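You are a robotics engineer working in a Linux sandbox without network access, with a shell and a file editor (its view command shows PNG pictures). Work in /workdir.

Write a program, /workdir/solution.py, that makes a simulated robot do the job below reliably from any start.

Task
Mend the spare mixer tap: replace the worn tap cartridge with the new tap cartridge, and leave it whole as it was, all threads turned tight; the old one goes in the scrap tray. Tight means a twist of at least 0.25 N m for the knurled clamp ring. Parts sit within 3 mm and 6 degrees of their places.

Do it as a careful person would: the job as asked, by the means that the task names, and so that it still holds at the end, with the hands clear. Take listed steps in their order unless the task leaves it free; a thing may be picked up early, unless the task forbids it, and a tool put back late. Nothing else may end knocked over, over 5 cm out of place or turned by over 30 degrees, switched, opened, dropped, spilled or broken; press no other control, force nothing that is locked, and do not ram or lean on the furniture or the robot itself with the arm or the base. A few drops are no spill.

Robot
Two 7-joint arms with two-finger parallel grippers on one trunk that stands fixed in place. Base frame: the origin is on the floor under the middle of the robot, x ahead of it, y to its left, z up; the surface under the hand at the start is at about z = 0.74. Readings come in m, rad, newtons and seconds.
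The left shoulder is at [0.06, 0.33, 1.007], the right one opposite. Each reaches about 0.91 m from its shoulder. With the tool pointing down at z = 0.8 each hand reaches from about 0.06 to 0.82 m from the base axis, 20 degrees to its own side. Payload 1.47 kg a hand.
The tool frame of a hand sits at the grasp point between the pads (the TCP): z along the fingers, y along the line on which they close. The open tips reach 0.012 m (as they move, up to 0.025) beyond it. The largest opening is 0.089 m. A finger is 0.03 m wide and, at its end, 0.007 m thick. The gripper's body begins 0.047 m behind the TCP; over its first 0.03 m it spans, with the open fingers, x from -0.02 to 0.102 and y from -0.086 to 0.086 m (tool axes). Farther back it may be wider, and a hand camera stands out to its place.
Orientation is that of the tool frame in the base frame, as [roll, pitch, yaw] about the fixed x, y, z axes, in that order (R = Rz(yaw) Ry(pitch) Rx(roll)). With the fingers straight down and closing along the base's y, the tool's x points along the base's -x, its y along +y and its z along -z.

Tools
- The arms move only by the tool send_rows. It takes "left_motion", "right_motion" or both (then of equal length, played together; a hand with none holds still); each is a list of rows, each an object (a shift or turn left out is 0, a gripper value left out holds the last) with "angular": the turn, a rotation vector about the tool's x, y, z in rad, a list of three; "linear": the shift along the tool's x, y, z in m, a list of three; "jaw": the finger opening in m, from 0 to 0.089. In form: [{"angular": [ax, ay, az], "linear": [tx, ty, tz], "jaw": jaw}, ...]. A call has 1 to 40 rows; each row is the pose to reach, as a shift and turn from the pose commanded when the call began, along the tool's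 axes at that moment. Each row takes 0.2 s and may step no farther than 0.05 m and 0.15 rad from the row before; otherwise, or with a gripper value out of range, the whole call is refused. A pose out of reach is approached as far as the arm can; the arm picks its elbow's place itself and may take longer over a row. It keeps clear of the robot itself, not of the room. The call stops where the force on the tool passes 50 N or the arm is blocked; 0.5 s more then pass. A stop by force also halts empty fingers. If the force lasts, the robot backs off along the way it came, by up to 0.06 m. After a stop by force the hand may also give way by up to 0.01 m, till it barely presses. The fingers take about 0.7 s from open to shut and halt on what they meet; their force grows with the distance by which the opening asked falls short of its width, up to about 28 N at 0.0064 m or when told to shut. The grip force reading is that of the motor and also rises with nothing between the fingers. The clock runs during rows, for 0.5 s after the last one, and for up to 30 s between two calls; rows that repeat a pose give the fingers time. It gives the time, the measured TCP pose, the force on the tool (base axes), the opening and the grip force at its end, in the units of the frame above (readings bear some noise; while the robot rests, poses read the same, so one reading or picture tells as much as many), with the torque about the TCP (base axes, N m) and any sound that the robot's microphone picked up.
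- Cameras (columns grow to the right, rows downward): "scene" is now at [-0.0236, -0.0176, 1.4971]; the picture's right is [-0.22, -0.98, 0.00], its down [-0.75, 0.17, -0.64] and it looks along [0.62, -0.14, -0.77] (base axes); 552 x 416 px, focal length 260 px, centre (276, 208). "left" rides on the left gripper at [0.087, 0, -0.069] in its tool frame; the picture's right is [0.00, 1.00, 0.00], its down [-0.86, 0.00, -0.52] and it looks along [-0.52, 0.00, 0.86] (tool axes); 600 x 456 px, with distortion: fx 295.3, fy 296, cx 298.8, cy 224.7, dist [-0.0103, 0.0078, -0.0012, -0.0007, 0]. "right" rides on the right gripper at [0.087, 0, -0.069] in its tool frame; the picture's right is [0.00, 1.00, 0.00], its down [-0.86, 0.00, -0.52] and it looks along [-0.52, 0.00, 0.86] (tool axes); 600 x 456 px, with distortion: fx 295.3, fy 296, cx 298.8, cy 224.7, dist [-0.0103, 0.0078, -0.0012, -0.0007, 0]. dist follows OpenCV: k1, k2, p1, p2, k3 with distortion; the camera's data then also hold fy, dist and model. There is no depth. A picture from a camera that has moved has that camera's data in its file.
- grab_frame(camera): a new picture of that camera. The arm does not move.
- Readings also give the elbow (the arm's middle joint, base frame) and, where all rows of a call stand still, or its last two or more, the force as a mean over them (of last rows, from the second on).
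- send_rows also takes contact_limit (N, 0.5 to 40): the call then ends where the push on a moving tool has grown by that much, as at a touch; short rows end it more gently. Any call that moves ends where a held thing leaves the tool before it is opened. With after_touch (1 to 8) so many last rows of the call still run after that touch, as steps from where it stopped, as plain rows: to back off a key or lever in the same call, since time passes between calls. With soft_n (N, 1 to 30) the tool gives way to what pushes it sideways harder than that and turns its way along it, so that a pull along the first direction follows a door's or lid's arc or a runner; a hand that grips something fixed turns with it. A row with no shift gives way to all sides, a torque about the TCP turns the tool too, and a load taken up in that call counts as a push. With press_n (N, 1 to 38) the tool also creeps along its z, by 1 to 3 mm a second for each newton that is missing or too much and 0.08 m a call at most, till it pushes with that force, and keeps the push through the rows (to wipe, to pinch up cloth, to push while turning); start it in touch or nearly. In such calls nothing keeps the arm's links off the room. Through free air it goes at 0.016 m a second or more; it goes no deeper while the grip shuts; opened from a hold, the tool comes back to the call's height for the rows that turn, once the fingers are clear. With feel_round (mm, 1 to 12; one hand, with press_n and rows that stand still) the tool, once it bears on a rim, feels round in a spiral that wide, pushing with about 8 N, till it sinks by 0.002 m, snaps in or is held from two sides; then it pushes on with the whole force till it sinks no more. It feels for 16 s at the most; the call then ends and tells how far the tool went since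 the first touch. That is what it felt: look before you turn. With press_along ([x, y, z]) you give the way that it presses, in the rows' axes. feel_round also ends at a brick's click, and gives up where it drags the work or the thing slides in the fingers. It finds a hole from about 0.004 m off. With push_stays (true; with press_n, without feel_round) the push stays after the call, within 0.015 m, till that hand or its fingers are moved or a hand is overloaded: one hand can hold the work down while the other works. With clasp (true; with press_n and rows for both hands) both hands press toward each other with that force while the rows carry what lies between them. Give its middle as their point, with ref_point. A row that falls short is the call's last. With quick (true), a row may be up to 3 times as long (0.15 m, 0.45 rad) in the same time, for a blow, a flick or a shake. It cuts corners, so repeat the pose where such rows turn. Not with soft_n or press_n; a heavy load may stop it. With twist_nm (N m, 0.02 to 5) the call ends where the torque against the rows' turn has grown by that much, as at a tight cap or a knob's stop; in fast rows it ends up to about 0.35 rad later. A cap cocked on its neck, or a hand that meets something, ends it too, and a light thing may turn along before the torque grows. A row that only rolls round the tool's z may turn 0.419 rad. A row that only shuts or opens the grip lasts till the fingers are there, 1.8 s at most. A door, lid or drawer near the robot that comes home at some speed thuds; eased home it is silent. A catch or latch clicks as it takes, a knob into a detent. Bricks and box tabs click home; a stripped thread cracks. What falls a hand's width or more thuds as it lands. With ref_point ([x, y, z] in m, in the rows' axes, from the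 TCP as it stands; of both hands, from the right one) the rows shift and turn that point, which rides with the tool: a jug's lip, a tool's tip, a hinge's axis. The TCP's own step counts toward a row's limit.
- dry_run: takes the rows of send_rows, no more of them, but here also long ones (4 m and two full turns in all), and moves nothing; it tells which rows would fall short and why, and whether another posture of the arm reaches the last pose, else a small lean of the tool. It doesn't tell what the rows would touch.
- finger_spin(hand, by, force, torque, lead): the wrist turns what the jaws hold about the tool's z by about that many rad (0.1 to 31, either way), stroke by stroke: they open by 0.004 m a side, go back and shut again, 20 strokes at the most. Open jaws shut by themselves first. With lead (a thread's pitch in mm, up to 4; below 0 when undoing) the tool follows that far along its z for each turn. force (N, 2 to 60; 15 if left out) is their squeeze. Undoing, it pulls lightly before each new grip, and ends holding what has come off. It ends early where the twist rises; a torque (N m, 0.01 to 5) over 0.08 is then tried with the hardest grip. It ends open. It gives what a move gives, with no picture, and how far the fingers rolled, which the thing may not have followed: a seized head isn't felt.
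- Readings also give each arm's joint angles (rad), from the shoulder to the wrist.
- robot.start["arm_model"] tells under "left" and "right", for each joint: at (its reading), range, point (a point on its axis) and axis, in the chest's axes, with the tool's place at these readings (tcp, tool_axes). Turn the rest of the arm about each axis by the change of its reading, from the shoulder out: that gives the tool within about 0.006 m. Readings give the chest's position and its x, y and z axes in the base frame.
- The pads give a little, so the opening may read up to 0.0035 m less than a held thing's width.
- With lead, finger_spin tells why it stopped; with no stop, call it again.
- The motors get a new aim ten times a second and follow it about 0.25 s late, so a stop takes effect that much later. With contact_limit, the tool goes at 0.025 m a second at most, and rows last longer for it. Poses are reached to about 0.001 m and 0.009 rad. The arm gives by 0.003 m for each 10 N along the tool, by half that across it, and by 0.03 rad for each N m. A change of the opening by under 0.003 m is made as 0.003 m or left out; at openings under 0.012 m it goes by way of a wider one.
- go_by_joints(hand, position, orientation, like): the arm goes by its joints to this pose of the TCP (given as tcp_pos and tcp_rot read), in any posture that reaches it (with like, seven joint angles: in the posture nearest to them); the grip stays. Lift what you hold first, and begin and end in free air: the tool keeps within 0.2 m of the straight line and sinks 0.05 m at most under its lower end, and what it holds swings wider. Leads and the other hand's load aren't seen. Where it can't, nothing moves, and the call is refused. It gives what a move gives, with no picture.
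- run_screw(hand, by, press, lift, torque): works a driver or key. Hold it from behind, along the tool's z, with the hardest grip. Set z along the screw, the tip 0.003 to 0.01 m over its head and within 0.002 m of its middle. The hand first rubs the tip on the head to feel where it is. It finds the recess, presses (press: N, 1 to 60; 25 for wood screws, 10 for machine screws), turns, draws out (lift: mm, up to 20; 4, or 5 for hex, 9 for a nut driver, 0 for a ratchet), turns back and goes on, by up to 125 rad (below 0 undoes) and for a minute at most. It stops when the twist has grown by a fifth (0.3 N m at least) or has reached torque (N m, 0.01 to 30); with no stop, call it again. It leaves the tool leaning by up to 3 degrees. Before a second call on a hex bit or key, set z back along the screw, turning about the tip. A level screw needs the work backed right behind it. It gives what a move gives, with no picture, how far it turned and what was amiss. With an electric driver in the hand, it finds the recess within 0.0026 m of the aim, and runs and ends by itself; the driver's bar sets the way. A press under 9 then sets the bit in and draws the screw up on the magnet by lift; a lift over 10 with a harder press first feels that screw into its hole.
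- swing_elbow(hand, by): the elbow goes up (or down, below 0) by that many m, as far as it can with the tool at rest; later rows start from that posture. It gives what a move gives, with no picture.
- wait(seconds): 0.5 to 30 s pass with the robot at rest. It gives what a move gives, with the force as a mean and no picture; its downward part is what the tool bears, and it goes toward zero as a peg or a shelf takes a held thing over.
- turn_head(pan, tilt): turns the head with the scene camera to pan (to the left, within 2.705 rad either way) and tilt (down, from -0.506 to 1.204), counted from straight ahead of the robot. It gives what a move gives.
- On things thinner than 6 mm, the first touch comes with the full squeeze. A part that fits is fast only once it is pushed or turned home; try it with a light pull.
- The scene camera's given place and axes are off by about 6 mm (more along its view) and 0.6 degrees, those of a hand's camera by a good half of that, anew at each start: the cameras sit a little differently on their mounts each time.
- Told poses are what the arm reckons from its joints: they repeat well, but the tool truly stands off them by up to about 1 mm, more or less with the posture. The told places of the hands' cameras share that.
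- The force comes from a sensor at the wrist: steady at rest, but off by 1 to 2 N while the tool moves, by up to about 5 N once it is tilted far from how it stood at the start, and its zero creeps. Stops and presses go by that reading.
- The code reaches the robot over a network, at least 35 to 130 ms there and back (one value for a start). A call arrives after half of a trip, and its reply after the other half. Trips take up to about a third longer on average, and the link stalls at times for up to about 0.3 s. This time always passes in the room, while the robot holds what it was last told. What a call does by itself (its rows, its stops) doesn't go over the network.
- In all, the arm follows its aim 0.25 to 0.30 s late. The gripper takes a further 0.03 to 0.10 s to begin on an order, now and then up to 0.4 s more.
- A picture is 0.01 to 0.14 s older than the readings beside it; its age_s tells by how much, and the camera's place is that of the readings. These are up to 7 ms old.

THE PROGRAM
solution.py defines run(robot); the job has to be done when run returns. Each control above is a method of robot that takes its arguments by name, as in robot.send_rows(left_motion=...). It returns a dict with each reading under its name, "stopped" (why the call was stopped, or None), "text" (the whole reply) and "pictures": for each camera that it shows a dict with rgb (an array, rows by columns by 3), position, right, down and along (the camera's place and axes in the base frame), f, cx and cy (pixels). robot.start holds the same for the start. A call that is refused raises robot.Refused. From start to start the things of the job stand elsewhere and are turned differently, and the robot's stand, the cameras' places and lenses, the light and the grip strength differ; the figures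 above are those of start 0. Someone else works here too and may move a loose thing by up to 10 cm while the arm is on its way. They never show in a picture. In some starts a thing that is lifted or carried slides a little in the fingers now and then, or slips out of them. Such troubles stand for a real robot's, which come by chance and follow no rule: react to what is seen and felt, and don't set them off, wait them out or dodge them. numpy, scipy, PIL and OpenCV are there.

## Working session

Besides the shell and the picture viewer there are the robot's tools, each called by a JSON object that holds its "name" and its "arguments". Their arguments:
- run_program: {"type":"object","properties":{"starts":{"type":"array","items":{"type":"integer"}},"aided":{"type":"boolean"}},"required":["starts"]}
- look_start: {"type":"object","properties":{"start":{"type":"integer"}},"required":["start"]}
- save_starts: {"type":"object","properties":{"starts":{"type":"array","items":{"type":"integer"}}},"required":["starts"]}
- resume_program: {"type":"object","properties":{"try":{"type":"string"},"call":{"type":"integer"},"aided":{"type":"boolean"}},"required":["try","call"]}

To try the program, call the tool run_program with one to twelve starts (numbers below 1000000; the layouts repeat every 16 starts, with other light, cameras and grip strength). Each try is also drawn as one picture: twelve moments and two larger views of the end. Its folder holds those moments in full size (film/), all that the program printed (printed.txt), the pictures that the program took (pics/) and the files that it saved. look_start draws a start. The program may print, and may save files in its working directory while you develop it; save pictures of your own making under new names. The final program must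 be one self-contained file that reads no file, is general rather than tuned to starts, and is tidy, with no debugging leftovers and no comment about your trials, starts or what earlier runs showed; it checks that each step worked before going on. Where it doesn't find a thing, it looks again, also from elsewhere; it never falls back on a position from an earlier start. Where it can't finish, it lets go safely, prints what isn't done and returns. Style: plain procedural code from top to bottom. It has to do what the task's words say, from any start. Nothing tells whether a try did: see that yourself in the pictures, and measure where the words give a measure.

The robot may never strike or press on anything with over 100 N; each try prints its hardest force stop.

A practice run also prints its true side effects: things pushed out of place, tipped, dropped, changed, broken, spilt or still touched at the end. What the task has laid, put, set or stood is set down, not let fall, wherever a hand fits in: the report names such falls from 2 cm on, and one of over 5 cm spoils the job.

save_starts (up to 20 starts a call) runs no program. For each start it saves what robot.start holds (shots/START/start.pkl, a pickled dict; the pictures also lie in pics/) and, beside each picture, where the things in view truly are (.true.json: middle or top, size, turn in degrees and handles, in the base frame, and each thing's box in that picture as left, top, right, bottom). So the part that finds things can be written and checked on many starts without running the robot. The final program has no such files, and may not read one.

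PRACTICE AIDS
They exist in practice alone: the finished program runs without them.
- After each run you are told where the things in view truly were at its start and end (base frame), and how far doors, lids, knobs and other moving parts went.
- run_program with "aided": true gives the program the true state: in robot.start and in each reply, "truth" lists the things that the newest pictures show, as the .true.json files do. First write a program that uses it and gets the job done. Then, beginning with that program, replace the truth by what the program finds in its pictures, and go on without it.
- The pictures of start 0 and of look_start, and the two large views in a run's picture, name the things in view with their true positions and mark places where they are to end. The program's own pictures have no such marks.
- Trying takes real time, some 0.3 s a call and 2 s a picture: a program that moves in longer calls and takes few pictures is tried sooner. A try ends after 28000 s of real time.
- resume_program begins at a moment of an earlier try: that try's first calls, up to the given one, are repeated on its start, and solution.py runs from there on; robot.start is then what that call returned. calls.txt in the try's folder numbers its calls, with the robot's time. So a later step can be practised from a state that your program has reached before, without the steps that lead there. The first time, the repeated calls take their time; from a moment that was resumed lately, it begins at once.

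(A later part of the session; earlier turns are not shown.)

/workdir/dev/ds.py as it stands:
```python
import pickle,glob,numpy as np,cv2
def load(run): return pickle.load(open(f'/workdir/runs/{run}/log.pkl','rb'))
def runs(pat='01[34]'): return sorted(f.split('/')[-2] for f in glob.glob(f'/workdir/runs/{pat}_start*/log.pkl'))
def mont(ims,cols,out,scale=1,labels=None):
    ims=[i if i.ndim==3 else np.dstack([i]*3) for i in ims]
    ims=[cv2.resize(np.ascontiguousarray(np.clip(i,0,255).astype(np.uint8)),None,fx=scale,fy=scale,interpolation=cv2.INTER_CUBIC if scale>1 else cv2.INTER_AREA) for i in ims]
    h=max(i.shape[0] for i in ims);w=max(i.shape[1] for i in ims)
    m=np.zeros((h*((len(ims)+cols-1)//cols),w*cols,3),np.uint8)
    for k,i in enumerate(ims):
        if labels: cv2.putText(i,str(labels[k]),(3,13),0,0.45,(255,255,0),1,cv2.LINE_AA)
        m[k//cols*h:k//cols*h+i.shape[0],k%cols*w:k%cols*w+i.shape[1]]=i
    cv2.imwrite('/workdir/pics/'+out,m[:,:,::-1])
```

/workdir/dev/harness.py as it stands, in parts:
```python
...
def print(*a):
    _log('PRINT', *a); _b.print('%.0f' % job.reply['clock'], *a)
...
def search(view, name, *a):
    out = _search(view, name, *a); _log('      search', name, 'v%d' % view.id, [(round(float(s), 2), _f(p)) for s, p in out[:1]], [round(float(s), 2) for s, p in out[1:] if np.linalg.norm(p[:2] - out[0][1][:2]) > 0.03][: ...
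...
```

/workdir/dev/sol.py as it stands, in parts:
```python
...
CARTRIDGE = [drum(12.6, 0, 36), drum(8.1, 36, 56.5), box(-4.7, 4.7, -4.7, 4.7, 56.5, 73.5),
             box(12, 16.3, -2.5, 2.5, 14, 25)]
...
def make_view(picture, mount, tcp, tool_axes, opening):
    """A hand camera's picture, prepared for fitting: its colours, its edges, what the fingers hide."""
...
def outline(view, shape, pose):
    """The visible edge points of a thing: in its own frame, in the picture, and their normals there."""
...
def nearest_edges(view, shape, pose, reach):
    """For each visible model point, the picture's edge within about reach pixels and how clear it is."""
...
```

{"name": "run_program", "arguments": {"starts": [5,7,9,32], "aided": true}}

```text
start 5: the program ran to its end; ended at 694 s after 341 calls; force stops 0; side effects: none; picture: runs/015_start5/film.png
truly, at the start (base frame, m): new tap cartridge middle [0.664, 0.103, 0.777], turned -103.0 degrees; tap handle middle [0.65, -0.06, 0.887], turned -90.0 degrees; tap cover middle [0.65, -0.03, 0.854], turned -90.0 degrees; tap scrap top [0.537, 0.01, 0.744], turned 139.0 degrees; valve knob middle [0.53, 0.215, 0.751], turned -90.0 degrees; swivel spout middle [0.522, 0.36, 0.815], turned -90.0 degrees; scrap tray middle [0.537, 0.01, 0.751], turned 139.0 degrees; carbon cartridge middle [0.57, 0.285, 0.78], turned -90.0 degrees; sediment cartridge middle [0.615, 0.215, 0.78], turned -90.0 degrees
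truly, at the end (base frame, m): new tap cartridge middle [0.669, 0.1, 0.777], turned -121.0 degrees; slip washer middle [0.47, 0.091, 0.742], turned -90.0 degrees; heat stop ring middle [0.53, 0.136, 0.743], turned -90.0 degrees; tap handle middle [0.546, -0.151, 0.753], turned -90.0 degrees; knurled clamp ring middle [0.471, -0.166, 0.752], turned -67.0 degrees; tap cover middle [0.471, -0.075, 0.759], turned -90.0 degrees; worn tap cartridge middle [0.535, 0.011, 0.781], turned -90.0 degrees; tap scrap top [0.537, 0.01, 0.744], turned 139.0 degrees; swivel spout middle [0.522, 0.36, 0.815], turned -90.0 degrees; housing seal middle [0.545, 0.425, 0.758], turned -90.0 degrees; carbon cartridge middle [0.57, 0.285, 0.78], turned -90.0 degrees
456 put_on new cartridge: it is no longer where it was
520 put_on new cartridge: it is no longer where it was
588 put_on new cartridge: it is no longer where it was
654 put_on new cartridge: the arm cannot get there
687 put_on new cartridge: the arm cannot get there
687 Not done: put_on new cartridge

start 7: the program ran to its end; ended at 1060 s after 524 calls; force stops 0; side effects: none; picture: runs/015_start7/film.png
truly, at the start (base frame, m): new tap cartridge middle [0.739, -0.109, 0.777], turned -97.0 degrees; tap handle middle [0.65, -0.06, 0.887], turned -90.0 degrees; tap cover middle [0.65, -0.03, 0.854], turned -90.0 degrees; tap scrap top [0.483, 0.037, 0.744], turned 73.0 degrees; scrap tray middle [0.483, 0.037, 0.751], turned 73.0 degrees; valve knob middle [0.53, 0.215, 0.751], turned -90.0 degrees; swivel spout middle [0.522, 0.36, 0.815], turned -90.0 degrees; sediment cartridge middle [0.615, 0.215, 0.78], turned -90.0 degrees; carbon cartridge middle [0.57, 0.285, 0.78], turned -90.0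 degrees
truly, at the end (base frame, m): tap handle middle [0.65, -0.06, 0.887], turned -89.0 degrees; tap cover middle [0.65, -0.03, 0.854], turned -82.0 degrees; worn tap cartridge middle [0.482, 0.039, 0.781], turned -90.0 degrees; tap scrap top [0.483, 0.037, 0.744], turned 73.0 degrees; swivel spout middle [0.522, 0.36, 0.815], turned -90.0 degrees; housing seal middle [0.545, 0.425, 0.758], turned -90.0 degrees; carbon cartridge middle [0.57, 0.285, 0.78], turned -90.0 degrees
763 put_on handle: it stands 2.0 mm off its height
836 put_on handle: it stands 2.1 mm off its height
909 put_on handle: it stands 2.1 mm off its height
982 put_on handle: it stands 2.1 mm off its height
1055 put_on handle: it stands 2.1 mm off its height
1055 Not done: put_on handle

start 9: the program ran to its end; ended at 981 s after 436 calls; force stops 0; side effects: none; picture: runs/015_start9/film.png
truly, at the start (base frame, m): new tap cartridge middle [0.614, -0.083, 0.777], turned -5.0 degrees; tap handle middle [0.6, 0.04, 0.887], turned -90.0 degrees; tap cover middle [0.6, 0.07, 0.854], turned -90.0 degrees; tap scrap top [0.495, -0.105, 0.744], turned -90.0 degrees; scrap tray middle [0.495, -0.105, 0.751], turned -90.0 degrees
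truly, at the end (base frame, m): tap handle middle [0.6, 0.04, 0.887], turned -90.0 degrees; tap cover middle [0.6, 0.07, 0.854], turned -90.0 degrees; worn tap cartridge middle [0.494, -0.102, 0.781], turned -90.0 degrees; tap scrap top [0.495, -0.105, 0.744], turned -90.0 degrees; swivel spout middle [0.472, 0.46, 0.815], turned -90.0 degrees; valve knob middle [0.48, 0.315, 0.751], turned -90.0 degrees; carbon cartridge middle [0.52, 0.385, 0.78], turned -90.0 degrees; plate tier middle [0.49, -0.458, 0.761], turned -90.0 degrees; housing seal middle [0.495, 0.525, 0.758], turned -90.0 degrees; sediment cartridge middle [0.565, 0.315, 0.78], turned -90.0 degrees
468 put_on new cartridge: something was in the way
508 put_on new cartridge: something was in the way
576 put_on new cartridge: it does not go on
975 The tap is mended.

start 32: the program ran to its end; ended at 1055 s after 491 calls; force stops 0; side effects: none; picture: runs/015_start32/film.png
truly, at the start (base frame, m): new tap cartridge middle [0.48, 0.002, 0.777], turned 27.0 degrees; tap handle middle [0.65, -0.06, 0.887], turned -90.0 degrees; tap cover middle [0.65, -0.03, 0.854], turned -90.0 degrees; tap scrap top [0.545, -0.205, 0.744], turned -90.0 degrees; swivel spout middle [0.522, 0.36, 0.815], turned -90.0 degrees; valve knob middle [0.53, 0.215, 0.751], turned -90.0 degrees; carbon cartridge middle [0.57, 0.285, 0.78], turned -90.0 degrees; sediment cartridge middle [0.615, 0.215, 0.78], turned -90.0 degrees
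truly, at the end (base frame, m): new tap cartridge middle [0.649, -0.03, 0.856], turned -90.0 degrees; tap handle middle [0.651, -0.061, 0.888], turned -90.0 degrees; tap cover middle [0.65, -0.03, 0.854], turned -91.0 degrees; worn tap cartridge middle [0.545, -0.202, 0.781], turned -90.0 degrees; tap scrap top [0.545, -0.205, 0.744], turned -90.0 degrees; swivel spout middle [0.522, 0.36, 0.815], turned -90.0 degrees; housing seal middle [0.545, 0.425, 0.758], turned -90.0 degrees; carbon cartridge middle [0.57, 0.285, 0.78], turned -90.0 degrees
778 put_on cover: it slipped out of the fingers
800 put_on cover: it slipped out of the fingers
866 put_on handle: it stands 2.0 mm off its height
943 put_on handle: it stands 2.1 mm off its height
1020 put_on handle: it stands 2.0 mm off its height
1035 put_on handle: it stands 2.0 mm off its height
1049 put_on handle: it stands 2.0 mm off its height
1049 Not done: put_on handle
```

```bash
cd /workdir; grep -vE "  move |search " runs/015_start32/log.txt | cut -c1-190 | head -130
```

```text
37 #15 calibrate shape ((0.3500, 0.9700, 0.0370), (4.7124, 0.9700, 0.0370), (1.5708, 0.9700, 0.0370)) -> ([650.6 -30.6 740.0 90 0], (v3, v4, v5)) mount [  1.4   0.   -0.4 -12.7   5.3   0.1] 
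49 #22 locate tray -> None [545.5 -203.0 740.0 360 0]ERR [0.5 2.0 0.0 90 0] 
65 #30  key_side (v10, v11) [479.7 3.8 740.0 297 0] -> 5.1752  
65 #30 locate new cartridge -> None [479.7 3.8 740.0 297 0]ERR [0.4 0.4 0.0 -0 0] 
77 #36   touch_down [650.6 -30.6 924.0 -90 0] -> 0.0019  
78 #37  feel_top handle -> 0.0019  
86 #41  lift handle [650.6 -30.6 874.0 270 0] 15 -> None offset [-0.3  0.1 29.5] 
86 #41  plan_parking handle [650.5 -30.3 903.5 -90 0] [650.5 -30.6 874.0 270 0] -> [545.0 59.4 740.0 270 0]  
99 #45  touch_down [545.0 59.7 769.5 -90 0] -> -0.0009  
106 #50  locate handle -> None [545.7 60.8 740.0 272 0]ERR [0.7 0.8 0.0 2 0] 
106 #50 take_off handle -> None  (1.8s)
122 #61 calibrate shape ((1.5708, 0.9700, 0.0370), (1.5708, 0.9100, 0), (4.7124, 0.9100, 0), (4.7124, 0.9700, 0.0370)) -> ([650.6 -30.5 740.0 270 0], (v13, v14, v15, v16)) mount [ 1.3  3.  -
135 #67   touch_down [650.6 -30.5 898.7 -90 0] -> -0.0003  
137 #68  feel_top cover -> -0.0003  
142 #71    >> heard: pop
147 #72  lift cover [650.6 -30.5 835.0 270 0] 35 -> None offset [-1.  -0.4 36.1] 
147 #72  plan_parking cover [651.0 -29.5 871.1 -90 0] [650.9 -30.5 835.0 270 0] -> [500.0 -75.5 740.0 270 0]  
161 #77  touch_down [500.1 -74.5 776.1 -90 0] -> -0.0000  
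168 #82  locate cover -> None [501.2 -74.9 740.0 259 0]ERR [0.2 0.1 0.0 -11 0] 
168 #82 take_off cover -> None  
178 #87   touch_down [650.6 -30.5 893.0 -90 0] -> 0.0009  
179 #88  feel_top stop ring -> 0.0009  
187 #92  lift stop ring [650.6 -30.5 863.0 270 0] 15 -> None offset [ 0.  -0.1 25.2] 
187 #92  plan_parking stop ring [650.7 -30.5 888.2 -90 0] [650.7 -30.5 863.0 270 0] -> [530.0 134.5 740.0 270 0]  
201 #97  touch_down [530.0 134.5 765.2 -90 0] -> -0.0001  
208 #102  locate stop ring -> None [531.1 135.5 740.0 270 0]ERR [1.1 0.5 0.0 0 0] 
208 #102 take_off stop ring -> None  
218 #107   touch_down [650.6 -30.5 887.6 -90 0] -> -0.0001  
219 #108  feel_top clamp ring -> -0.0001  
226 #112    >> fingers rolled: -0.995
324 #138  unscrew -> False  
328 #139  lift clamp ring [650.6 -30.5 855.6 270 0] 15 -> None offset [-0.7  0.  27.8] 
328 #139  plan_parking clamp ring [650.6 -29.7 883.4 -90 -0] [650.6 -30.5 855.6 270 0] -> [470.0 89.5 740.0 270 0]  
342 #144  touch_down [470.0 90.3 767.8 -90 -0] -> 0.0006  
349 #149  locate clamp ring -> None [470.9 90.8 740.0 248 0]ERR [0.9 -0.2 0.0 -44 0] 
349 #149 take_off clamp ring -> None  
358 #154   touch_down [650.6 -30.5 885.0 -90 0] -> 0.0001  
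360 #155  feel_top washer -> 0.0001  
369 #159  lift washer [650.6 -30.5 855.0 270 0] 15 -> None offset [ 0.3  0.1 25.4] 
369 #159  plan_parking washer [650.5 -30.8 880.4 -90 0] [650.4 -30.5 855.0 270 0] -> [440.0 -135.5 740.0 270 0]  
383 #164  touch_down [440.1 -135.8 765.4 -90 0] -> -0.0004  
390 #169  locate washer -> None [440.9 -133.7 740.0 270 0]ERR [0.9 0.3 0.0 0 0] 
390 #169 take_off washer -> None  
400 #174   touch_down [650.6 -30.5 917.3 -90 0] -> -0.0001  
402 #175  feel_top worn cartridge -> -0.0001  
410 #179  lift worn cartridge [650.6 -30.5 819.0 180 0] 15 -> None offset [-0.1 -0.3 84.6] 
422 #184  touch_down [546.1 -203.0 828.6 -90 -0] -> 0.0001  
428 #189  locate worn cartridge -> None [547.5 -201.5 744.0 268 0]ERR [0.9 0.5 0.0 88 0] 
430 #191  locate tray -> None [545.4 -203.1 740.0 270 0]ERR [0.4 1.9 0.0 0 0] 
430 #191 take_off worn cartridge -> None  (3.6s)
442 #198   key_side (v25, v26) [479.8 3.3 740.0 296 0] -> 5.1582  
442 #198  locate new cartridge -> None [479.8 3.3 740.0 296 0]ERR [0.6 -0.2 0.0 -1 0] 
442 #198  plan_grasp new cartridge [650.6 -30.5 819.0 180 0] -> (right, (0.0000, 0, 0), True)  
455 #202  recheck new cartridge -> None v27 [479.3 3.3 740.0 296 0]ERR [0.0 -0.1 0.0 -1 0] 
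460 #206  recheck new cartridge -> None v28 [479.6 3.1 740.0 296 0]ERR [0.3 -0.4 0.0 -1 0] 
464 #207  lift new cartridge [479.6 3.1 740.0 -64 0] -> None offset [ 0.1  0.1 84.7] 
473 #211  touch_down [650.7 -30.6 903.7 -180 -0] -> 0.0284  
473 #212    >> the right tool went since the first touch: [-0.0007, -0.0001, -0.0283] | stopped in row 5 (right hand): it sank and bears again, or is held from two sides; the commanded pose 
473 #212    press {'press_n': 10, 'feel_round': 3} [0.6499, -0.03, 0.9041] [-0.4, -0.1, 1.4]
487 #219   touch_down [650.6 -30.5 917.3 -90 0] -> -0.0001  
488 #220  feel_top new cartridge 0 -> -0.0001  
488 #220 put_on new cartridge -> None  (1.6s)
492 #223  locate washer -> None [441.2 -133.7 740.0 270 0]ERR [1.2 0.3 0.0 -0 0] 
492 #223  plan_grasp washer [650.6 -30.5 855.0 270 0] -> (right, (0.0000, 0, 0), True)  
502 #227  recheck washer -> None v30 [440.7 -133.6 740.0 270 0]ERR [0.7 0.4 0.0 -0 0] 
507 #231  recheck washer -> None v31 [440.8 -134.1 740.0 270 0]ERR [0.8 -0.1 0.0 -0 0] 
511 #232  lift washer [440.8 -134.1 740.0 270 0] -> None offset [-0.9  0.5 25.7] 
521 #237  touch_down [650.7 -29.8 880.7 -90 0] -> 0.0000  
532 #244   touch_down [650.6 -30.5 885.0 -90 0] -> 0.0000  
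534 #245  feel_top washer 0 -> 0.0000  
534 #245 put_on washer -> None  
537 #248  locate clamp ring -> None [470.4 91.2 740.0 255 0]ERR [0.4 0.2 0.0 -37 0] 
537 #248  plan_grasp clamp ring [650.6 -30.5 839.0 270 0] -> (right, (0.0000, 0, 0), True)  
547 #252  recheck clamp ring -> None v33 [470.9 90.5 740.0 255 0]ERR [0.9 -0.5 0.0 -37 0] 
553 #256  recheck clamp ring -> None v34 [470.7 90.1 740.0 255 0]ERR [0.7 -0.9 0.0 -38 0] 
556 #257  lift clamp ring [470.7 90.1 740.0 255 0] -> None offset [-0.7  0.4 27.8] 
567 #262  touch_down [650.7 -29.7 871.3 -90 -0] -> 0.0027  
567 #263    >> fingers rolled: 19.722
633 #264    >> fingers rolled: 3.176 | stopped: the twist at the wrist rose to the torque asked for
668 #264  tighten -> None  
679 #270   touch_down [650.6 -30.5 887.6 -90 0] -> 0.0001  
681 #271  feel_top clamp ring 0 -> 0.0001  
681 #271 put_on clamp ring -> None  
684 #274  locate stop ring -> None [530.6 135.4 740.0 270 0]ERR [0.6 0.4 0.0 0 0] 
684 #274  plan_grasp stop ring [650.6 -30.5 863.0 270 0] -> (right, (0.0000, 0, 0), True)  
694 #278  recheck stop ring -> None v36 [530.7 134.7 740.0 270 0]ERR [0.7 -0.3 0.0 0 0] 
700 #282  recheck stop ring -> None v37 [531.4 134.5 740.0 270 0]ERR [0.4 -0.5 0.0 0 0] 
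703 #283  lift stop ring [531.4 134.5 740.0 270 0] -> None offset [-0.3  0.7 25.3] 
714 #288  touch_down [650.5 -30.3 888.3 -90 0] -> -0.0002  
724 #295   touch_down [650.6 -30.5 893.0 -90 0] -> 0.0007  
725 #296  feel_top stop ring 0 -> 0.0007  
725 #296 put_on stop ring -> None  
728 #299  locate cover -> None [501.4 -74.9 740.0 270 0]ERR [0.4 0.1 0.0 0 0] 
728 #299  plan_grasp cover [650.6 -30.5 835.0 270 0] -> (right, (0.0000, 0, 0), True)  
738 #303  recheck cover -> None v39 [501.2 -75.7 740.0 270 0]ERR [0.2 -0.7 0.0 0 0] 
744 #307  recheck cover -> None v40 [502.5 -75.5 740.0 270 0]ERR [0.5 -0.5 0.0 0 0] 
748 #308  lift cover [502.5 -75.5 740.0 270 0] -> None offset [-0.3  0.4 36.6] 
758 #313  touch_down [650.5 -30.1 871.6 -90 -0] -> 0.0066  
758 #314    >> the right tool went since the first touch: [-0.0013, -0.0011, 0.0004] | stopped in row 5 (right hand): it sank and bears again, or is held from two sides; the commanded pose i
758 #314    press {'press_n': 10, 'feel_round': 3} [0.6491, -0.0313, 0.8782] [1.0, 0.4, 1.3]
774 #321   touch_down [650.6 -30.5 898.7 -90 0] -> 0.0012  
774 #322    >> heard: snap
774 #322    press {'press_n': 28} [0.6525, -0.03, 0.8984] [-6.0, -4.6, 26.8]
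777 #323    >> stopped in row 3 (right hand): the held thing left the tool; the commanded pose is now the measured one
778 #323 PRINT put_on cover: it slipped out of the fingers
787 #329   touch_down [650.6 -30.5 898.7 -90 0] -> -0.0004  
789 #330  feel_top cover -> -0.0004  
796 #335   touch_down [650.6 -30.5 898.7 -90 0] -> -0.0003  
796 #336    press {'press_n': 28} [0.6525, -0.0297, 0.8985] [-7.2, -5.4, 28.3]
799 #337    >> stopped in row 3 (right hand): the held thing left the tool; the commanded pose is now the measured one
800 #337 PRINT put_on cover: it slipped out of the fingers
809 #343   touch_down [650.6 -30.5 898.7 -90 0] -> -0.0002  
810 #344  feel_top cover -> -0.0002  
817 #349   touch_down [650.6 -30.5 898.7 -90 0] -> -0.0002  
817 #350    press {'press_n': 28} [0.6498, -0.0299, 0.8983] [-12.6, -6.9, 28.1]
822 #351  feel_top cover 28 -> -0.0004  
822 #351 put_on cover -> None  
825 #354  locate handle -> None [546.0 61.0 740.0 271 0]ERR [1.0 1.0 0.0 1 0] 
825 #354  plan_grasp handle [650.6 -30.5 874.0 270 0] -> (right, (0, 0, 0), True)  
835 #358  recheck handle -> None v42 [545.2 60.3 740.0 270 0]ERR [0.2 0.3 0.0 0 0] 
841 #362  recheck handle -> None v43 [545.7 60.0 740.0 270 0]ERR [0.7 0.0 0.0 0 0] 
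844 #363  lift handle [545.7 60.0 740.0 270 0] -> None offset [-0.1  1.  28.9] 
854 #368  touch_down [650.5 -30.4 902.9 -90 0] -> 0.0008  
854 #369    press {'press_n': 10} [0.6508, -0.0301, 0.9036] [-1.7, -1.0, 9.8]
865 #376   touch_down [650.6 -30.5 924.0 -90 0] -> 0.0020  
866 #377  feel_top handle 0 -> 0.0020  
866 #377 PRINT put_on handle: it stands 2.0 mm off its height
875 #383   touch_down [650.6 -30.5 924.0 -90 0] -> 0.0021  
876 #384  feel_top handle -> 0.0021  
884 #388  lift handle [650.6 -30.5 876.1 270 0] 15 -> None offset [-0.2  0.1 28.2] 
```

```bash
cd /workdir; for s in 5 7 9 32; do echo == $s; grep -E "calibrate" runs/015_start$s/log.txt | sed -E 's/.*-> \((\[[^]]*\]).*mount/\1 mount/' ; grep -E "feel_top" runs/015_start$s/log.txt | sed -E 's/.*feel_top (.*) -> /\1:/' | tr '\n' ' ' | sed 's/0\.00/./g'; echo; done; python3 - <<'E'
import re,glob,numpy as np
A=[];B=[]
for f in glob.glob('/workdir/runs/015_start*/log.txt'):
    for l in open(f):
        m=re.search(r'move \[(.*?)\] (\d*) (touch)? off \[(.*?)\]',l)
        if m:
            o=[float(x) for x in m[4].split()]
            if abs(o[0])<5 and abs(o[1])<5: (B if m[2] else A).append(o+[bool(m[3])])
A=np.array(A);B=np.array(B)
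print('free',len(A),A[:,:3].std(0),np.percentile(np.abs(A[:,:3]),[50,90,99],axis=0))
print('guarded',len(B),B[:,:2].std(0),np.percentile(np.abs(B[B[:,5]==0][:,:3]),[50,90,99],axis=0))
E
```

```text
== 5
[649.5 -31.5 740.0 90 0] mount [ 3.3  1.5 -1.8 -6.4 11.1  0. ] score 0.51 
[649.8 -32.0 740.0 270 0] mount [ 3.5  1.8 -2.7 -7.2  8.5  2.9] score 0.52 
handle:.10   cover:-.11   stop ring:-.01   clamp ring:-.09   washer:-.08   worn cartridge:-.11   new cartridge:-.98   new cartridge:-.97   new cartridge:-0.0104   new cartridge:-0.0103   
== 7
[650.1 -30.3 740.0 90 0] mount [ -1.3  -0.5   4.7 -10.   -0.1   0. ] score 0.52 
[649.9 -30.0 740.0 270 0] mount [-1.4  1.7  4.6 -2.5 -0.4 -1.9] score 0.55 
handle:.21   cover:.00   stop ring:.11   clamp ring:.02   washer:.01   worn cartridge:.02   new cartridge 0:.02   washer 0:.00   clamp ring 0:.02   stop ring 0:.12   cover 28:-.04   handle 0:.20   handle:.20   handle 0:.21   handle:.21   handle 0:.21   handle:.22   handle 0:.21   handle:.22   handle 0:.21   
== 9
[600.3 70.9 740.0 90 0] mount [-0.3 -0.1 -2.1 -7.7  0.6  0.5] score 0.51 
[600.5 70.7 740.0 270 0] mount [-1.2  2.2 -2.1 -1.3  4.  -1.5] score 0.55 
handle:.15   cover:-.06   stop ring:.07   clamp ring:-.04   washer:-.03   worn cartridge:-.06   new cartridge:-.97   new cartridge:-0.0102   new cartridge:-0.0101   new cartridge 0:-.06   washer 0:-.06   clamp ring 0:-.03   stop ring 0:.06   cover 28:-.08   handle 0:.19   
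== 32
[650.6 -30.6 740.0 90 0] mount [  1.4   0.   -0.4 -12.7   5.3   0.1] score 0.52 
[650.6 -30.5 740.0 270 0] mount [ 1.3  3.  -0.4 -3.   5.4  0.8] score 0.54 
handle:.19   cover:-.03   stop ring:.09   clamp ring:-.01   washer:.01   worn cartridge:-.01   new cartridge 0:-.01   washer 0:.00   clamp ring 0:.01   stop ring 0:.07   cover:-.04   cover:-.02   cover 28:-.04   handle 0:.20   handle:.21   handle 0:.21   handle:.20   handle 0:.20   handle:.18   handle 0:.20   handle:.19   handle 0:.20   
free 651 [0.52423509 0.50069628 1.77389764] [[0.3  0.3  0.4 ]
 [0.8  0.8  1.  ]
 [1.45 1.35 7.3 ]]
guarded 454 [0.38096941 0.40378288] [[0.2   0.3   0.3  ]
 [0.7   0.6   0.8  ]
 [1.    1.068 1.4  ]]
```

```bash
cd /workdir; awk '/take_off worn/{f=1} f' runs/015_start5/log.txt | grep -v "search " | cut -c1-200 | sed -n '1,45p;95,112p'; echo; grep -E "touch_down.*(87[01]|903|904)\.[0-9] |since the first" runs/015_start{7,9}/log.txt | cut -c1-150
```

```text
424 #197 take_off worn cartridge -> None  (5.0s)
427 #198         move [616.0 65.4 970.0 -90 0]   off [-0.2 -0.6 -0.2 0 -0] F [0.2, -0.1, -0.4] w 0.0228
428 #200         move [616.5 66.9 970.0 -90 0]   off [0.2 0.4 0.9 0 -0] F [0.1, -0.2, -0.1] w 0.0228
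435 #203         move [616.5 66.9 970.0 -270 0]   off [-0.4 0.5 0.4 0 -0] F [0.3, -0.1, -0.1] w 0.0228
435 #204   key_side (v27, v28) [666.0 100.9 740.0 258 0] -> 9.2159  
435 #204  locate new cartridge -> None [666.0 100.9 740.0 528 0]ERR [0.4 -1.8 0.0 1 0] 
435 #204  plan_grasp new cartridge [649.8 -32.0 819.0 180 0] -> (left, (1.5708, 0, 0), False)  
444 #206         move [250.0 -360.0 1080.0 -17 0]   off [-0.4 -0.5 -0.4 0 -0] F [0.3, 0.0, -0.2] w 0.0228
452 #208         move [666.0 100.9 970.0 618 0]   off [-0.2 -0.2 0.6 -0 -0] F [-0.2, -0.2, 0.3] w 0.0228
456 #209         move [666.0 100.9 874.8 618 0] 6  off [-0.3 0.7 -0.1 0 0] F [0.1, -0.5, 0.2] w 0.0228
456 #210 PRINT put_on new cartridge: it is no longer where it was
459 #211         move [665.7 101.6 970.0 258 0]   off [0.1 0.2 -0.6 0 0] F [0.3, -0.3, -0.4] w 0.0228
467 #213         move [250.0 360.0 1080.0 17 0]   off [0.0 0.0 0.6 -0 0] F [0.1, -0.4, -0.1] w 0.0228
472 #215    >> right hand out of reach, approached as far as the arm can: row 11 (row 11: the arm is stretched; short by 0.006 m and 0.052 rad)
475 #215         move [649.8 -32.0 1079.6 90 0]   off [-15.7 -13.0 -0.3 10 -0] F [0.2, -0.5, 0.5] w 0.0
478 #217         move [649.8 -32.0 935.0 90 0]   off [0.1 -0.4 0.9 -0 -0] F [0.1, 0.3, 0.2] w 0.0
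479 #218         move [649.8 -32.0 929.3 90 0] 4  off [0.0 0.1 -0.8 0 -0] F [0.0, -0.2, -0.1] w 0.0
481 #219         move [649.8 -32.0 907.3 90 0] 3  off [-0.3 0.3 0.2 0 0] F [-0.1, -0.2, -0.2] w 0.0
481 #219   touch_down [649.8 -32.0 917.3 90 0] -> -0.0098  
482 #220         move [649.5 -31.7 935.0 -270 0]   off [0.0 0.2 0.2 -0 -0] F [-0.1, -0.6, -0.1] w 0.0
482 #220  feel_top new cartridge -> -0.0098  
484 #221         move [649.5 -31.5 970.0 -270 0]   off [0.2 -0.5 0.6 0 0] F [0.2, -0.1, 0.0] w 0.0
490 #223         move [617.1 66.1 970.0 -90 0]   off [-0.5 0.3 -0.4 -0 -0] F [0.2, 0.0, -0.3] w 0.0
492 #225         move [616.4 66.8 970.0 -90 0]   off [0.2 -0.2 -0.3 0 -0] F [0.1, -0.2, -0.1] w 0.0
498 #228         move [616.4 66.8 970.0 -270 0]   off [0.5 -0.7 -0.3 -0 -0] F [0.1, 0.0, 0.2] w 0.0
498 #229   key_side (v31, v32) [665.8 101.4 740.0 262 0] -> 9.2826  
498 #229  locate new cartridge -> None [665.8 101.4 740.0 532 0]ERR [0.2 -1.2 0.0 5 0] 
498 #229  plan_grasp new cartridge [649.8 -32.0 819.0 180 0] -> (left, (1.5708, 0, 0), False)  
507 #231         move [250.0 -360.0 1080.0 -17 0]   off [-0.1 0.2 -0.1 -0 0] F [0.3, 0.2, 0.0] w 0.0
515 #233         move [665.8 101.4 970.0 622 0]   off [-0.2 0.3 1.7 0 -0] F [0.0, -0.3, 0.0] w 0.0228
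520 #234         move [665.8 101.4 874.8 622 0] 6  off [-0.7 -0.3 -1.4 -0 -0] F [0.0, -0.3, -0.2] w 0.0228
520 #235 PRINT put_on new cartridge: it is no longer where it was
522 #236         move [665.1 101.1 970.0 262 -0]   off [0.2 0.6 0.5 -0 0] F [0.2, 0.0, -0.3] w 0.0228
530 #238         move [250.0 360.0 1080.0 17 0]   off [0.6 -0.4 0.4 0 0] F [0.3, -0.5, 0.0] w 0.0228
536 #240    >> right hand out of reach, approached as far as the arm can: row 11 (row 11: the arm is stretched; short by 0.006 m and 0.035 rad)
539 #240         move [649.8 -32.0 1080.4 90 0]   off [-15.4 -11.8 -0.7 9 -0] F [0.3, 0.0, -0.3] w 0.0
541 #242         move [649.8 -32.0 935.0 90 0]   off [-0.3 -0.3 0.2 -0 0] F [0.2, -0.1, -0.3] w 0.0
542 #243         move [649.8 -32.0 929.3 90 0] 4  off [0.1 -0.0 0.1 0 0] F [0.2, 0.0, -0.1] w 0.0
545 #244         move [649.8 -32.0 907.3 90 0] 3  off [0.2 -0.3 0.3 0 0] F [0.3, 0.0, 0.1] w 0.0
545 #244   touch_down [649.8 -32.0 917.3 90 0] -> -0.0097  
546 #245         move [650.0 -32.3 935.0 -270 0]   off [-0.6 0.4 -0.1 0 0] F [-0.3, 0.0, -0.4] w 0.0
546 #245  feel_top new cartridge -> -0.0097  
547 #246         move [649.4 -31.9 970.0 -270 0]   off [-0.2 0.0 -0.4 -0 0] F [0.2, 0.0, -0.2] w 0.0
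554 #248         move [615.8 65.8 970.0 -90 0]   off [0.8 -0.1 0.5 0 0] F [0.1, -0.2, -0.1] w 0.0
555 #250         move [616.2 67.0 970.0 -90 0]   off [0.1 0.1 0.9 0 0] F [0.3, -0.1, -0.2] w 0.0
646 #303    >> right hand out of reach, approached as far as the arm can: row 1 (row 1: the arm is stretched; short by 0.003 m and 0.035 rad)
647 #304    >> right hand out of reach, approached as far as the arm can: row 2 (row 2: the arm is stretched; short by 0.005 m and 0.07 rad)
648 #305    >> right hand out of reach, approached as far as the arm can: row 1 (row 1: the arm is stretched; short by 0.003 m and 0.035 rad)
649 #306    >> right hand out of reach, approached as far as the arm can: row 2 (row 2: the arm is stretched; short by 0.006 m and 0.105 rad)
650 #307    >> right hand out of reach, approached as far as the arm can: row 2 (row 2: the arm is stretched; short by 0.006 m and 0.087 rad)
651 #308    >> right hand out of reach, approached as far as the arm can: row 2 (row 2: the arm is stretched; short by 0.006 m and 0.087 rad)
652 #309    >> right hand out of reach, approached as far as the arm can: row 1 (row 1: the arm is stretched; short by 0.003 m and 0.035 rad)
652 #310    >> right hand out of reach, approached as far as the arm can: row 1 (row 1: the arm is stretched; short by 0.003 m and 0.035 rad)
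653 #311    >> right hand out of reach, approached as far as the arm can: row 2 (row 2: the arm is stretched; short by 0.005 m and 0.07 rad)
654 #311 PRINT put_on new cartridge: the arm cannot get there
656 #312         move [593.3 43.9 970.0 -156 -8]   off [-0.5 -0.1 -0.2 0 0] F [0.2, -0.1, -0.6] w 0.0228
658 #313         move [649.8 -32.0 969.8 -90 0]   off [1.0 -0.2 0.6 0 -0] F [0.5, 0.0, -0.2] w 0.0
660 #315         move [649.8 -32.0 935.0 -90 0]   off [-0.2 -0.1 0.7 -0 0] F [0.3, 0.1, 0.3] w 0.0
661 #316         move [649.8 -32.0 929.3 -90 0] 4  off [-0.3 -0.0 -0.5 0 -0] F [0.2, 0.2, 0.0] w 0.0
664 #317         move [649.8 -32.0 907.3 -90 0] 3  off [0.4 0.5 -0.3 -0 0] F [0.1, 0.1, -0.3] w 0.0
664 #317   touch_down [649.8 -32.0 917.3 -90 0] -> -0.0103  
665 #318         move [650.2 -31.5 935.0 -91 0]   off [0.2 -0.5 -0.4 0 0] F [0.4, -0.1, -0.5] w 0.0
665 #318  feel_top new cartridge -> -0.0103  

runs/015_start7/log.txt:455 #214  touch_down [649.7 -39.3 904.3 -90 0] -> 0.0000  
runs/015_start7/log.txt:542 #265  touch_down [649.8 -29.9 871.0 -90 -0] -> -0.0005  
runs/015_start7/log.txt:706 #315  touch_down [649.7 -29.9 871.1 -30 0] -> 0.0014  
runs/015_start7/log.txt:752 #341  touch_down [649.9 -30.0 903.8 -90 -0] -> 0.0009  
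runs/015_start7/log.txt:970 #470  touch_down [650.0 -29.7 903.6 -90 -0] -> 0.0009  
runs/015_start9/log.txt:563 #263    >> the left tool went since the first touch: [-0.0025, -0.0017, -0.0198] | stopped in row 5 (left hand): it sank a
runs/015_start9/log.txt:642 #297  touch_down [600.1 70.3 903.7 90 0] -> 0.0000  
runs/015_start9/log.txt:734 #348  touch_down [600.4 71.5 870.9 90 0] -> -0.0006  
runs/015_start9/log.txt:911 #399  touch_down [600.5 70.4 870.8 90 -0] -> 0.0011  
runs/015_start9/log.txt:957 #426    >> the left tool went since the first touch: [0.0008, -0.0003, 0.0001] | stopped in row 5 (left hand): it sank and
```

```bash
cd /workdir; awk '/take_off worn/{f=1} f' runs/015_start9/log.txt | grep -v "search " | cut -c1-170 | grep -vE "move \[[0-9. -]* (970|935)\.0" | sed -n '1,75p'
```

```text
441 #199 take_off worn cartridge -> None  (3.5s)
452 #206   key_side (v28, v29) [615.0 -81.0 740.0 265 0] -> 9.3328  
452 #206  locate new cartridge -> None [615.0 -81.0 740.0 535 0]ERR [0.9 0.4 0.0 -90 0] 
452 #206  plan_grasp new cartridge [600.5 70.7 819.0 180 0] -> (left, (4.7124, 0, -0.0090), True)  
464 #209         move [614.2 -90.0 874.8 805 0] 6  off [0.2 0.9 -0.1 0 -0] F [0.0, -0.6, 0.2] w 0.0228
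464 #210  recheck new cartridge -> None v30 [614.7 -81.4 740.0 535 0]ERR [0.6 0.0 0.0 -90 0] 
466 #211         move [613.9 -90.3 859.8 805 0] 6  off [0.4 -0.3 -0.2 0 0] F [-0.1, -0.3, 0.2] w 0.0228
468 #212         move [613.9 -90.3 824.8 805 0] 4 touch off [-1.7 -0.7 3.7 -0 0] F [-0.5, -0.4, 0.1] w 0.0228
468 #212 PRINT put_on new cartridge: something was in the way
473 #214         move [600.5 70.7 972.2 90 0]   off [-1.1 -0.9 0.2 0 -0] F [-0.1, -0.2, 0.6] w 0.0
476 #217         move [600.5 70.7 929.3 90 0] 4  off [0.6 -0.1 0.1 -0 0] F [-0.2, -0.4, 0.2] w 0.0
479 #218         move [600.5 70.7 907.3 90 0] 3  off [-0.4 0.2 0.3 -0 -0] F [-0.1, -0.5, 0.5] w 0.0
479 #218   touch_down [600.5 70.7 917.3 90 0] -> -0.0097  
480 #219  feel_top new cartridge -> -0.0097  
492 #228   key_side (v32, v33) [615.0 -81.1 740.0 265 0] -> 9.3306  
492 #228  locate new cartridge -> None [615.0 -81.1 740.0 535 0]ERR [0.8 0.3 0.0 -90 0] 
492 #228  plan_grasp new cartridge [600.5 70.7 819.0 180 0] -> (left, (4.7124, 0, -0.0090), True)  
504 #231         move [614.1 -90.1 874.8 805 0] 6  off [-0.9 -0.7 -0.1 0 0] F [0.1, -0.3, 0.2] w 0.0228
504 #232  recheck new cartridge -> None v34 [614.7 -81.0 740.0 535 0]ERR [0.6 0.4 0.0 -90 0] 
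506 #233         move [613.9 -90.0 859.8 805 0] 6  off [0.2 -0.0 -0.0 0 0] F [0.1, -0.6, 0.3] w 0.0228
508 #234         move [613.9 -90.0 824.8 805 0] 4 touch off [-1.3 -1.1 7.8 -0 0] F [-0.4, -3.4, -2.5] w 0.0228
508 #234 PRINT put_on new cartridge: something was in the way
513 #236         move [600.5 70.7 972.1 90 0]   off [0.2 0.0 0.5 0 -0] F [0.0, -0.6, 0.4] w 0.0
516 #239         move [600.5 70.7 929.3 90 0] 4  off [0.0 0.1 -0.3 -0 0] F [0.3, -0.7, 0.3] w 0.0
519 #240         move [600.5 70.7 907.3 90 0] 3  off [0.0 0.0 -0.2 0 -0] F [0.1, -0.5, 0.4] w 0.0
519 #240   touch_down [600.5 70.7 917.3 90 0] -> -0.0102  
520 #241  feel_top new cartridge -> -0.0102  
534 #249   key_side (v36, v37) [614.9 -81.0 740.0 265 0] -> 9.3329  
534 #249  locate new cartridge -> None [614.9 -81.0 740.0 535 0]ERR [0.7 0.4 0.0 -90 0] 
534 #249  plan_grasp new cartridge [600.5 70.7 819.0 180 0] -> (left, (4.7124, 0, -0.0090), True)  
546 #252         move [614.0 -90.0 874.8 805 0] 6  off [-0.5 -0.2 1.4 -0 -0] F [0.1, -0.6, 0.6] w 0.0228
546 #253  recheck new cartridge -> None v38 [614.7 -81.1 740.0 535 0]ERR [0.6 0.3 0.0 -90 0] 
548 #254         move [613.9 -90.1 859.8 805 0] 6  off [-0.1 -0.2 -0.6 -0 -0] F [0.0, -0.6, 0.4] w 0.0228
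551 #255         move [613.9 -90.1 824.8 805 0] 4 touch off [-0.1 -1.0 2.1 -0 0] F [-0.2, -0.8, 0.0] w 0.0228
552 #257  recheck new cartridge -> None v39 [615.3 -80.5 740.0 535 0]ERR [0.2 -0.1 0.0 -90 0] 
555 #258         move [614.2 -90.2 863.9 85 -0] 10  off [0.8 -1.0 0.0 -0 0] F [2.1, -2.3, 0.4] w 0.0087
555 #258  lift new cartridge [615.3 -80.5 740.0 -185 0] -> None offset [-9.6 -0.2 88.9] 
557 #259         move [607.3 -85.3 956.9 85 0]   off [-0.2 0.7 -1.6 -0 0] F [0.1, -0.5, 0.0] w 0.0091
560 #260         move [600.3 60.9 956.9 90 -0]   off [-0.0 -0.6 0.5 -0 -0] F [0.1, -0.7, -0.1] w 0.0091
562 #261         move [600.3 60.9 957.4 90 -0]   off [0.2 0.4 0.2 0 0] F [0.3, -0.5, 0.1] w 0.0091
563 #262         move [600.3 60.9 919.9 90 -0] 4 touch off [0.7 0.4 17.5 0 -0] F [0.5, -0.7, 0.6] w 0.0091
563 #262  touch_down [600.3 60.9 907.9 90 -0] -> 0.0295  
563 #263    >> the left tool went since the first touch: [-0.0025, -0.0017, -0.0198] | stopped in row 5 (left hand): it sank and bears again, or is held from two sides; t
563 #263    press {'press_n': 10, 'feel_round': 3} [0.5986, 0.0593, 0.9178] [0.2, -0.6, 0.3]
576 #263 PRINT put_on new cartridge: it does not go on
576 #263 plan_parking new cartridge [614.2 -90.2 828.9 85 -0] [615.2 -80.5 740.0 -185 0] -> [545.0 250.7 740.0 -185 0]  
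578 #264         move [598.6 59.3 956.9 90 -0]   off [0.3 -0.2 -0.2 -0 0] F [0.3, -0.7, -0.3] w 0.0087
580 #265         move [544.0 241.0 956.9 85 -0]   off [-0.5 0.1 -0.0 0 -0] F [0.3, -0.9, 0.0] w 0.0087
586 #266         move [544.0 241.0 840.9 85 -0] 4  off [0.1 -0.6 -0.4 -0 0] F [0.1, -0.6, 0.1] w 0.0087
588 #267         move [544.0 241.0 818.9 85 -0] 3 touch off [0.6 0.1 9.0 -0 -0] F [0.3, -0.7, 0.7] w 0.0087
588 #267 touch_down [544.0 241.0 828.9 85 -0] -> -0.0010  
591 #269         move [544.5 241.1 857.8 85 -0] 6  off [0.1 0.1 0.1 0 -0] F [0.0, -0.6, 0.2] w 0.0228
595 #271         move [600.5 70.7 969.6 90 0]   off [-0.3 -0.5 0.0 -0 -0] F [0.3, -0.3, 0.6] w 0.0
598 #274         move [600.5 70.7 929.3 90 0] 4  off [-0.3 0.1 0.0 0 0] F [0.1, -0.9, 0.3] w 0.0
602 #275         move [600.5 70.7 907.3 90 0] 3  off [0.6 -0.1 -0.1 -0 -0] F [0.1, -0.7, 0.5] w 0.0
602 #275   touch_down [600.5 70.7 917.3 90 0] -> -0.0101  
602 #276  feel_top new cartridge -> -0.0101  
614 #284   key_side (v41, v42) [545.9 251.3 740.0 265 0] -> 4.6247  
614 #284  locate new cartridge -> None [545.9 251.3 740.0 265 0]ERR [-0.3 -0.3 0.0 -0 0] 
614 #284  plan_grasp new cartridge [600.5 70.7 819.0 180 0] -> (left, (4.7124, 0, 0), True)  
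623 #286         move [545.9 251.3 874.8 535 0] 6  off [-0.2 -0.3 -1.2 -0 -0] F [0.3, -0.8, 0.3] w 0.0228
623 #287  recheck new cartridge -> None v43 [546.4 252.1 740.0 265 0]ERR [0.2 0.5 0.0 -0 0] 
624 #288         move [546.4 252.1 859.8 535 0] 6  off [0.3 0.3 0.4 -0 0] F [0.2, -0.5, 0.3] w 0.0228
627 #289         move [546.4 252.1 824.8 535 0] 4  off [0.0 -0.2 -0.4 0 -0] F [0.5, -0.8, 0.3] w 0.0228
628 #291  recheck new cartridge -> None v44 [546.0 252.1 740.0 265 0]ERR [-0.1 0.5 0.0 -0 1] 
631 #292         move [546.4 252.4 859.7 175 0] 10  off [0.1 0.1 0.8 0 -0] F [0.2, -0.8, -0.2] w 0.0091
631 #292  lift new cartridge [546.0 252.1 740.0 -95 0] -> None offset [-0.4  0.3 84.7] 
633 #293         move [546.5 252.5 952.7 175 -0]   off [-0.1 -0.2 -0.2 -0 -0] F [0.4, -0.9, -0.5] w 0.0091
636 #294         move [600.1 70.3 952.7 90 0]   off [0.8 0.1 0.7 0 0] F [0.3, -0.6, 0.2] w 0.0091
637 #295         move [600.1 70.3 953.4 90 0]   off [-0.6 -0.5 0.4 0 -0] F [0.4, -0.5, 0.0] w 0.0091
640 #296         move [600.1 70.3 915.7 90 0] 4  off [0.3 0.4 -0.2 0 -0] F [0.8, -1.9, 0.3] w 0.0091
642 #297         move [600.1 70.3 893.7 90 0] 3 touch off [0.1 0.1 10.0 0 -0] F [0.5, -0.7, 0.8] w 0.0091
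642 #297  touch_down [600.1 70.3 903.7 90 0] -> 0.0000  
642 #298    press {'press_n': 10} [0.6007, 0.0702, 0.9035] [-1.0, -0.5, 8.7]
651 #304         move [600.5 70.7 929.3 90 0] 4  off [0.1 0.0 -0.2 0 0] F [0.2, -0.7, 0.2] w 0.0
```

```bash
cd /workdir/dev; cat > ds3.py <<'E'
import pickle,glob,re,sys,numpy as np,cv2
from ds import mont
import sol as V
from sol import *
NAME={'tap handle':'handle','tap cover':'cover','heat stop ring':'stop ring','knurled clamp ring':'clamp ring','slip washer':'washer','worn tap cartridge':'worn cartridge','new tap cartridge':'new cartridge','scrap tray':'tray'}
def load(run): return {l['id']:l for l in pickle.load(open(f'/workdir/runs/{run}/log.pkl','rb'))['views']}
def mk(l,mount=None):
    h=l['hand']; r=l['r']
    v=make_view(l['pic'],l['mount'] if mount is None else mount,np.array(r[h+'_tcp_pos']),Rotation.from_euler('xyz',r[h+'_tcp_rot']).as_matrix(),r[h+'_gripper_width'])
    v.rgb=cv2.undistort(l['pic']['rgb'],v.lens,np.array(l['pic']['dist'],float)); v.id=l['id']; return v
def truth(l,name):
    for t in l['truth']:
        if NAME.get(t['name'])==name:
            c=np.array(t['centre'][:2]); a=np.radians(t['yaw'])
            if 'cartridge' in name: c=c-0.0016*np.array([np.sin(a),-np.cos(a)]); a-=np.pi/2
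            if name=='handle': c=c-0.030*np.array([np.cos(a),np.sin(a)])
            return np.r_[c,t['foot_top_z'][0],a,np.radians(t['tilt'])]
def draw(v,shape,pose,half=50,size=240,dots=True):
    scale=size/half/2
    m=nearest_edges(v,shape,pose,1); uv=outline(v,shape,pose)[1]; c=np.round((uv.max(0)+uv.min(0))/2).astype(int)
    im=cv2.warpAffine(v.rgb,np.array([[-scale,0,(c[0]+half)*scale],[0,-scale,(c[1]+half)*scale]],float),(size,size),flags=cv2.INTER_CUBIC)
    im=(255*(im/255.)**0.7).astype(np.uint8)
    if dots:
        for p,s in zip(uv,m.merit): cv2.circle(im,tuple(np.round((c+half-p)*scale).astype(int).tolist()),1,(0,255,255) if s>0.25 else (255,0,255),-1)
    return im
def keyviews(run):
    out=[]
    for l in open(f'/workdir/runs/{run}/log.txt'):
        m=re.search(r'key_side \(v(\d+), v(\d+)\) \[(.*?)\]',l)
        if m: p=np.array(m[3].split(),float); out.append((int(m[1]),int(m[2]),np.r_[p[:3]/1000,np.radians(p[3:])]))
    return out
E
python3 - <<'E'
from ds3 import *
ims=[];lab=[]
for run in ('015_start5','015_start7','015_start9','015_start32'):
    L=load(run); a,b,p=keyviews(run)[1]
    for i in (a,b,b+1):
        v=mk(L[i]); ims.append(draw(v,CARTRIDGE,p,45,240,False)); lab.append(f'{run[4:]} v{i}')
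    v=mk(L[b+2]); ims.append(draw(v,CARTRIDGE,p,70,240,False)); lab.append('')
mont(ims,4,'a.png',1,lab)
E
```

```text
(no output)
```

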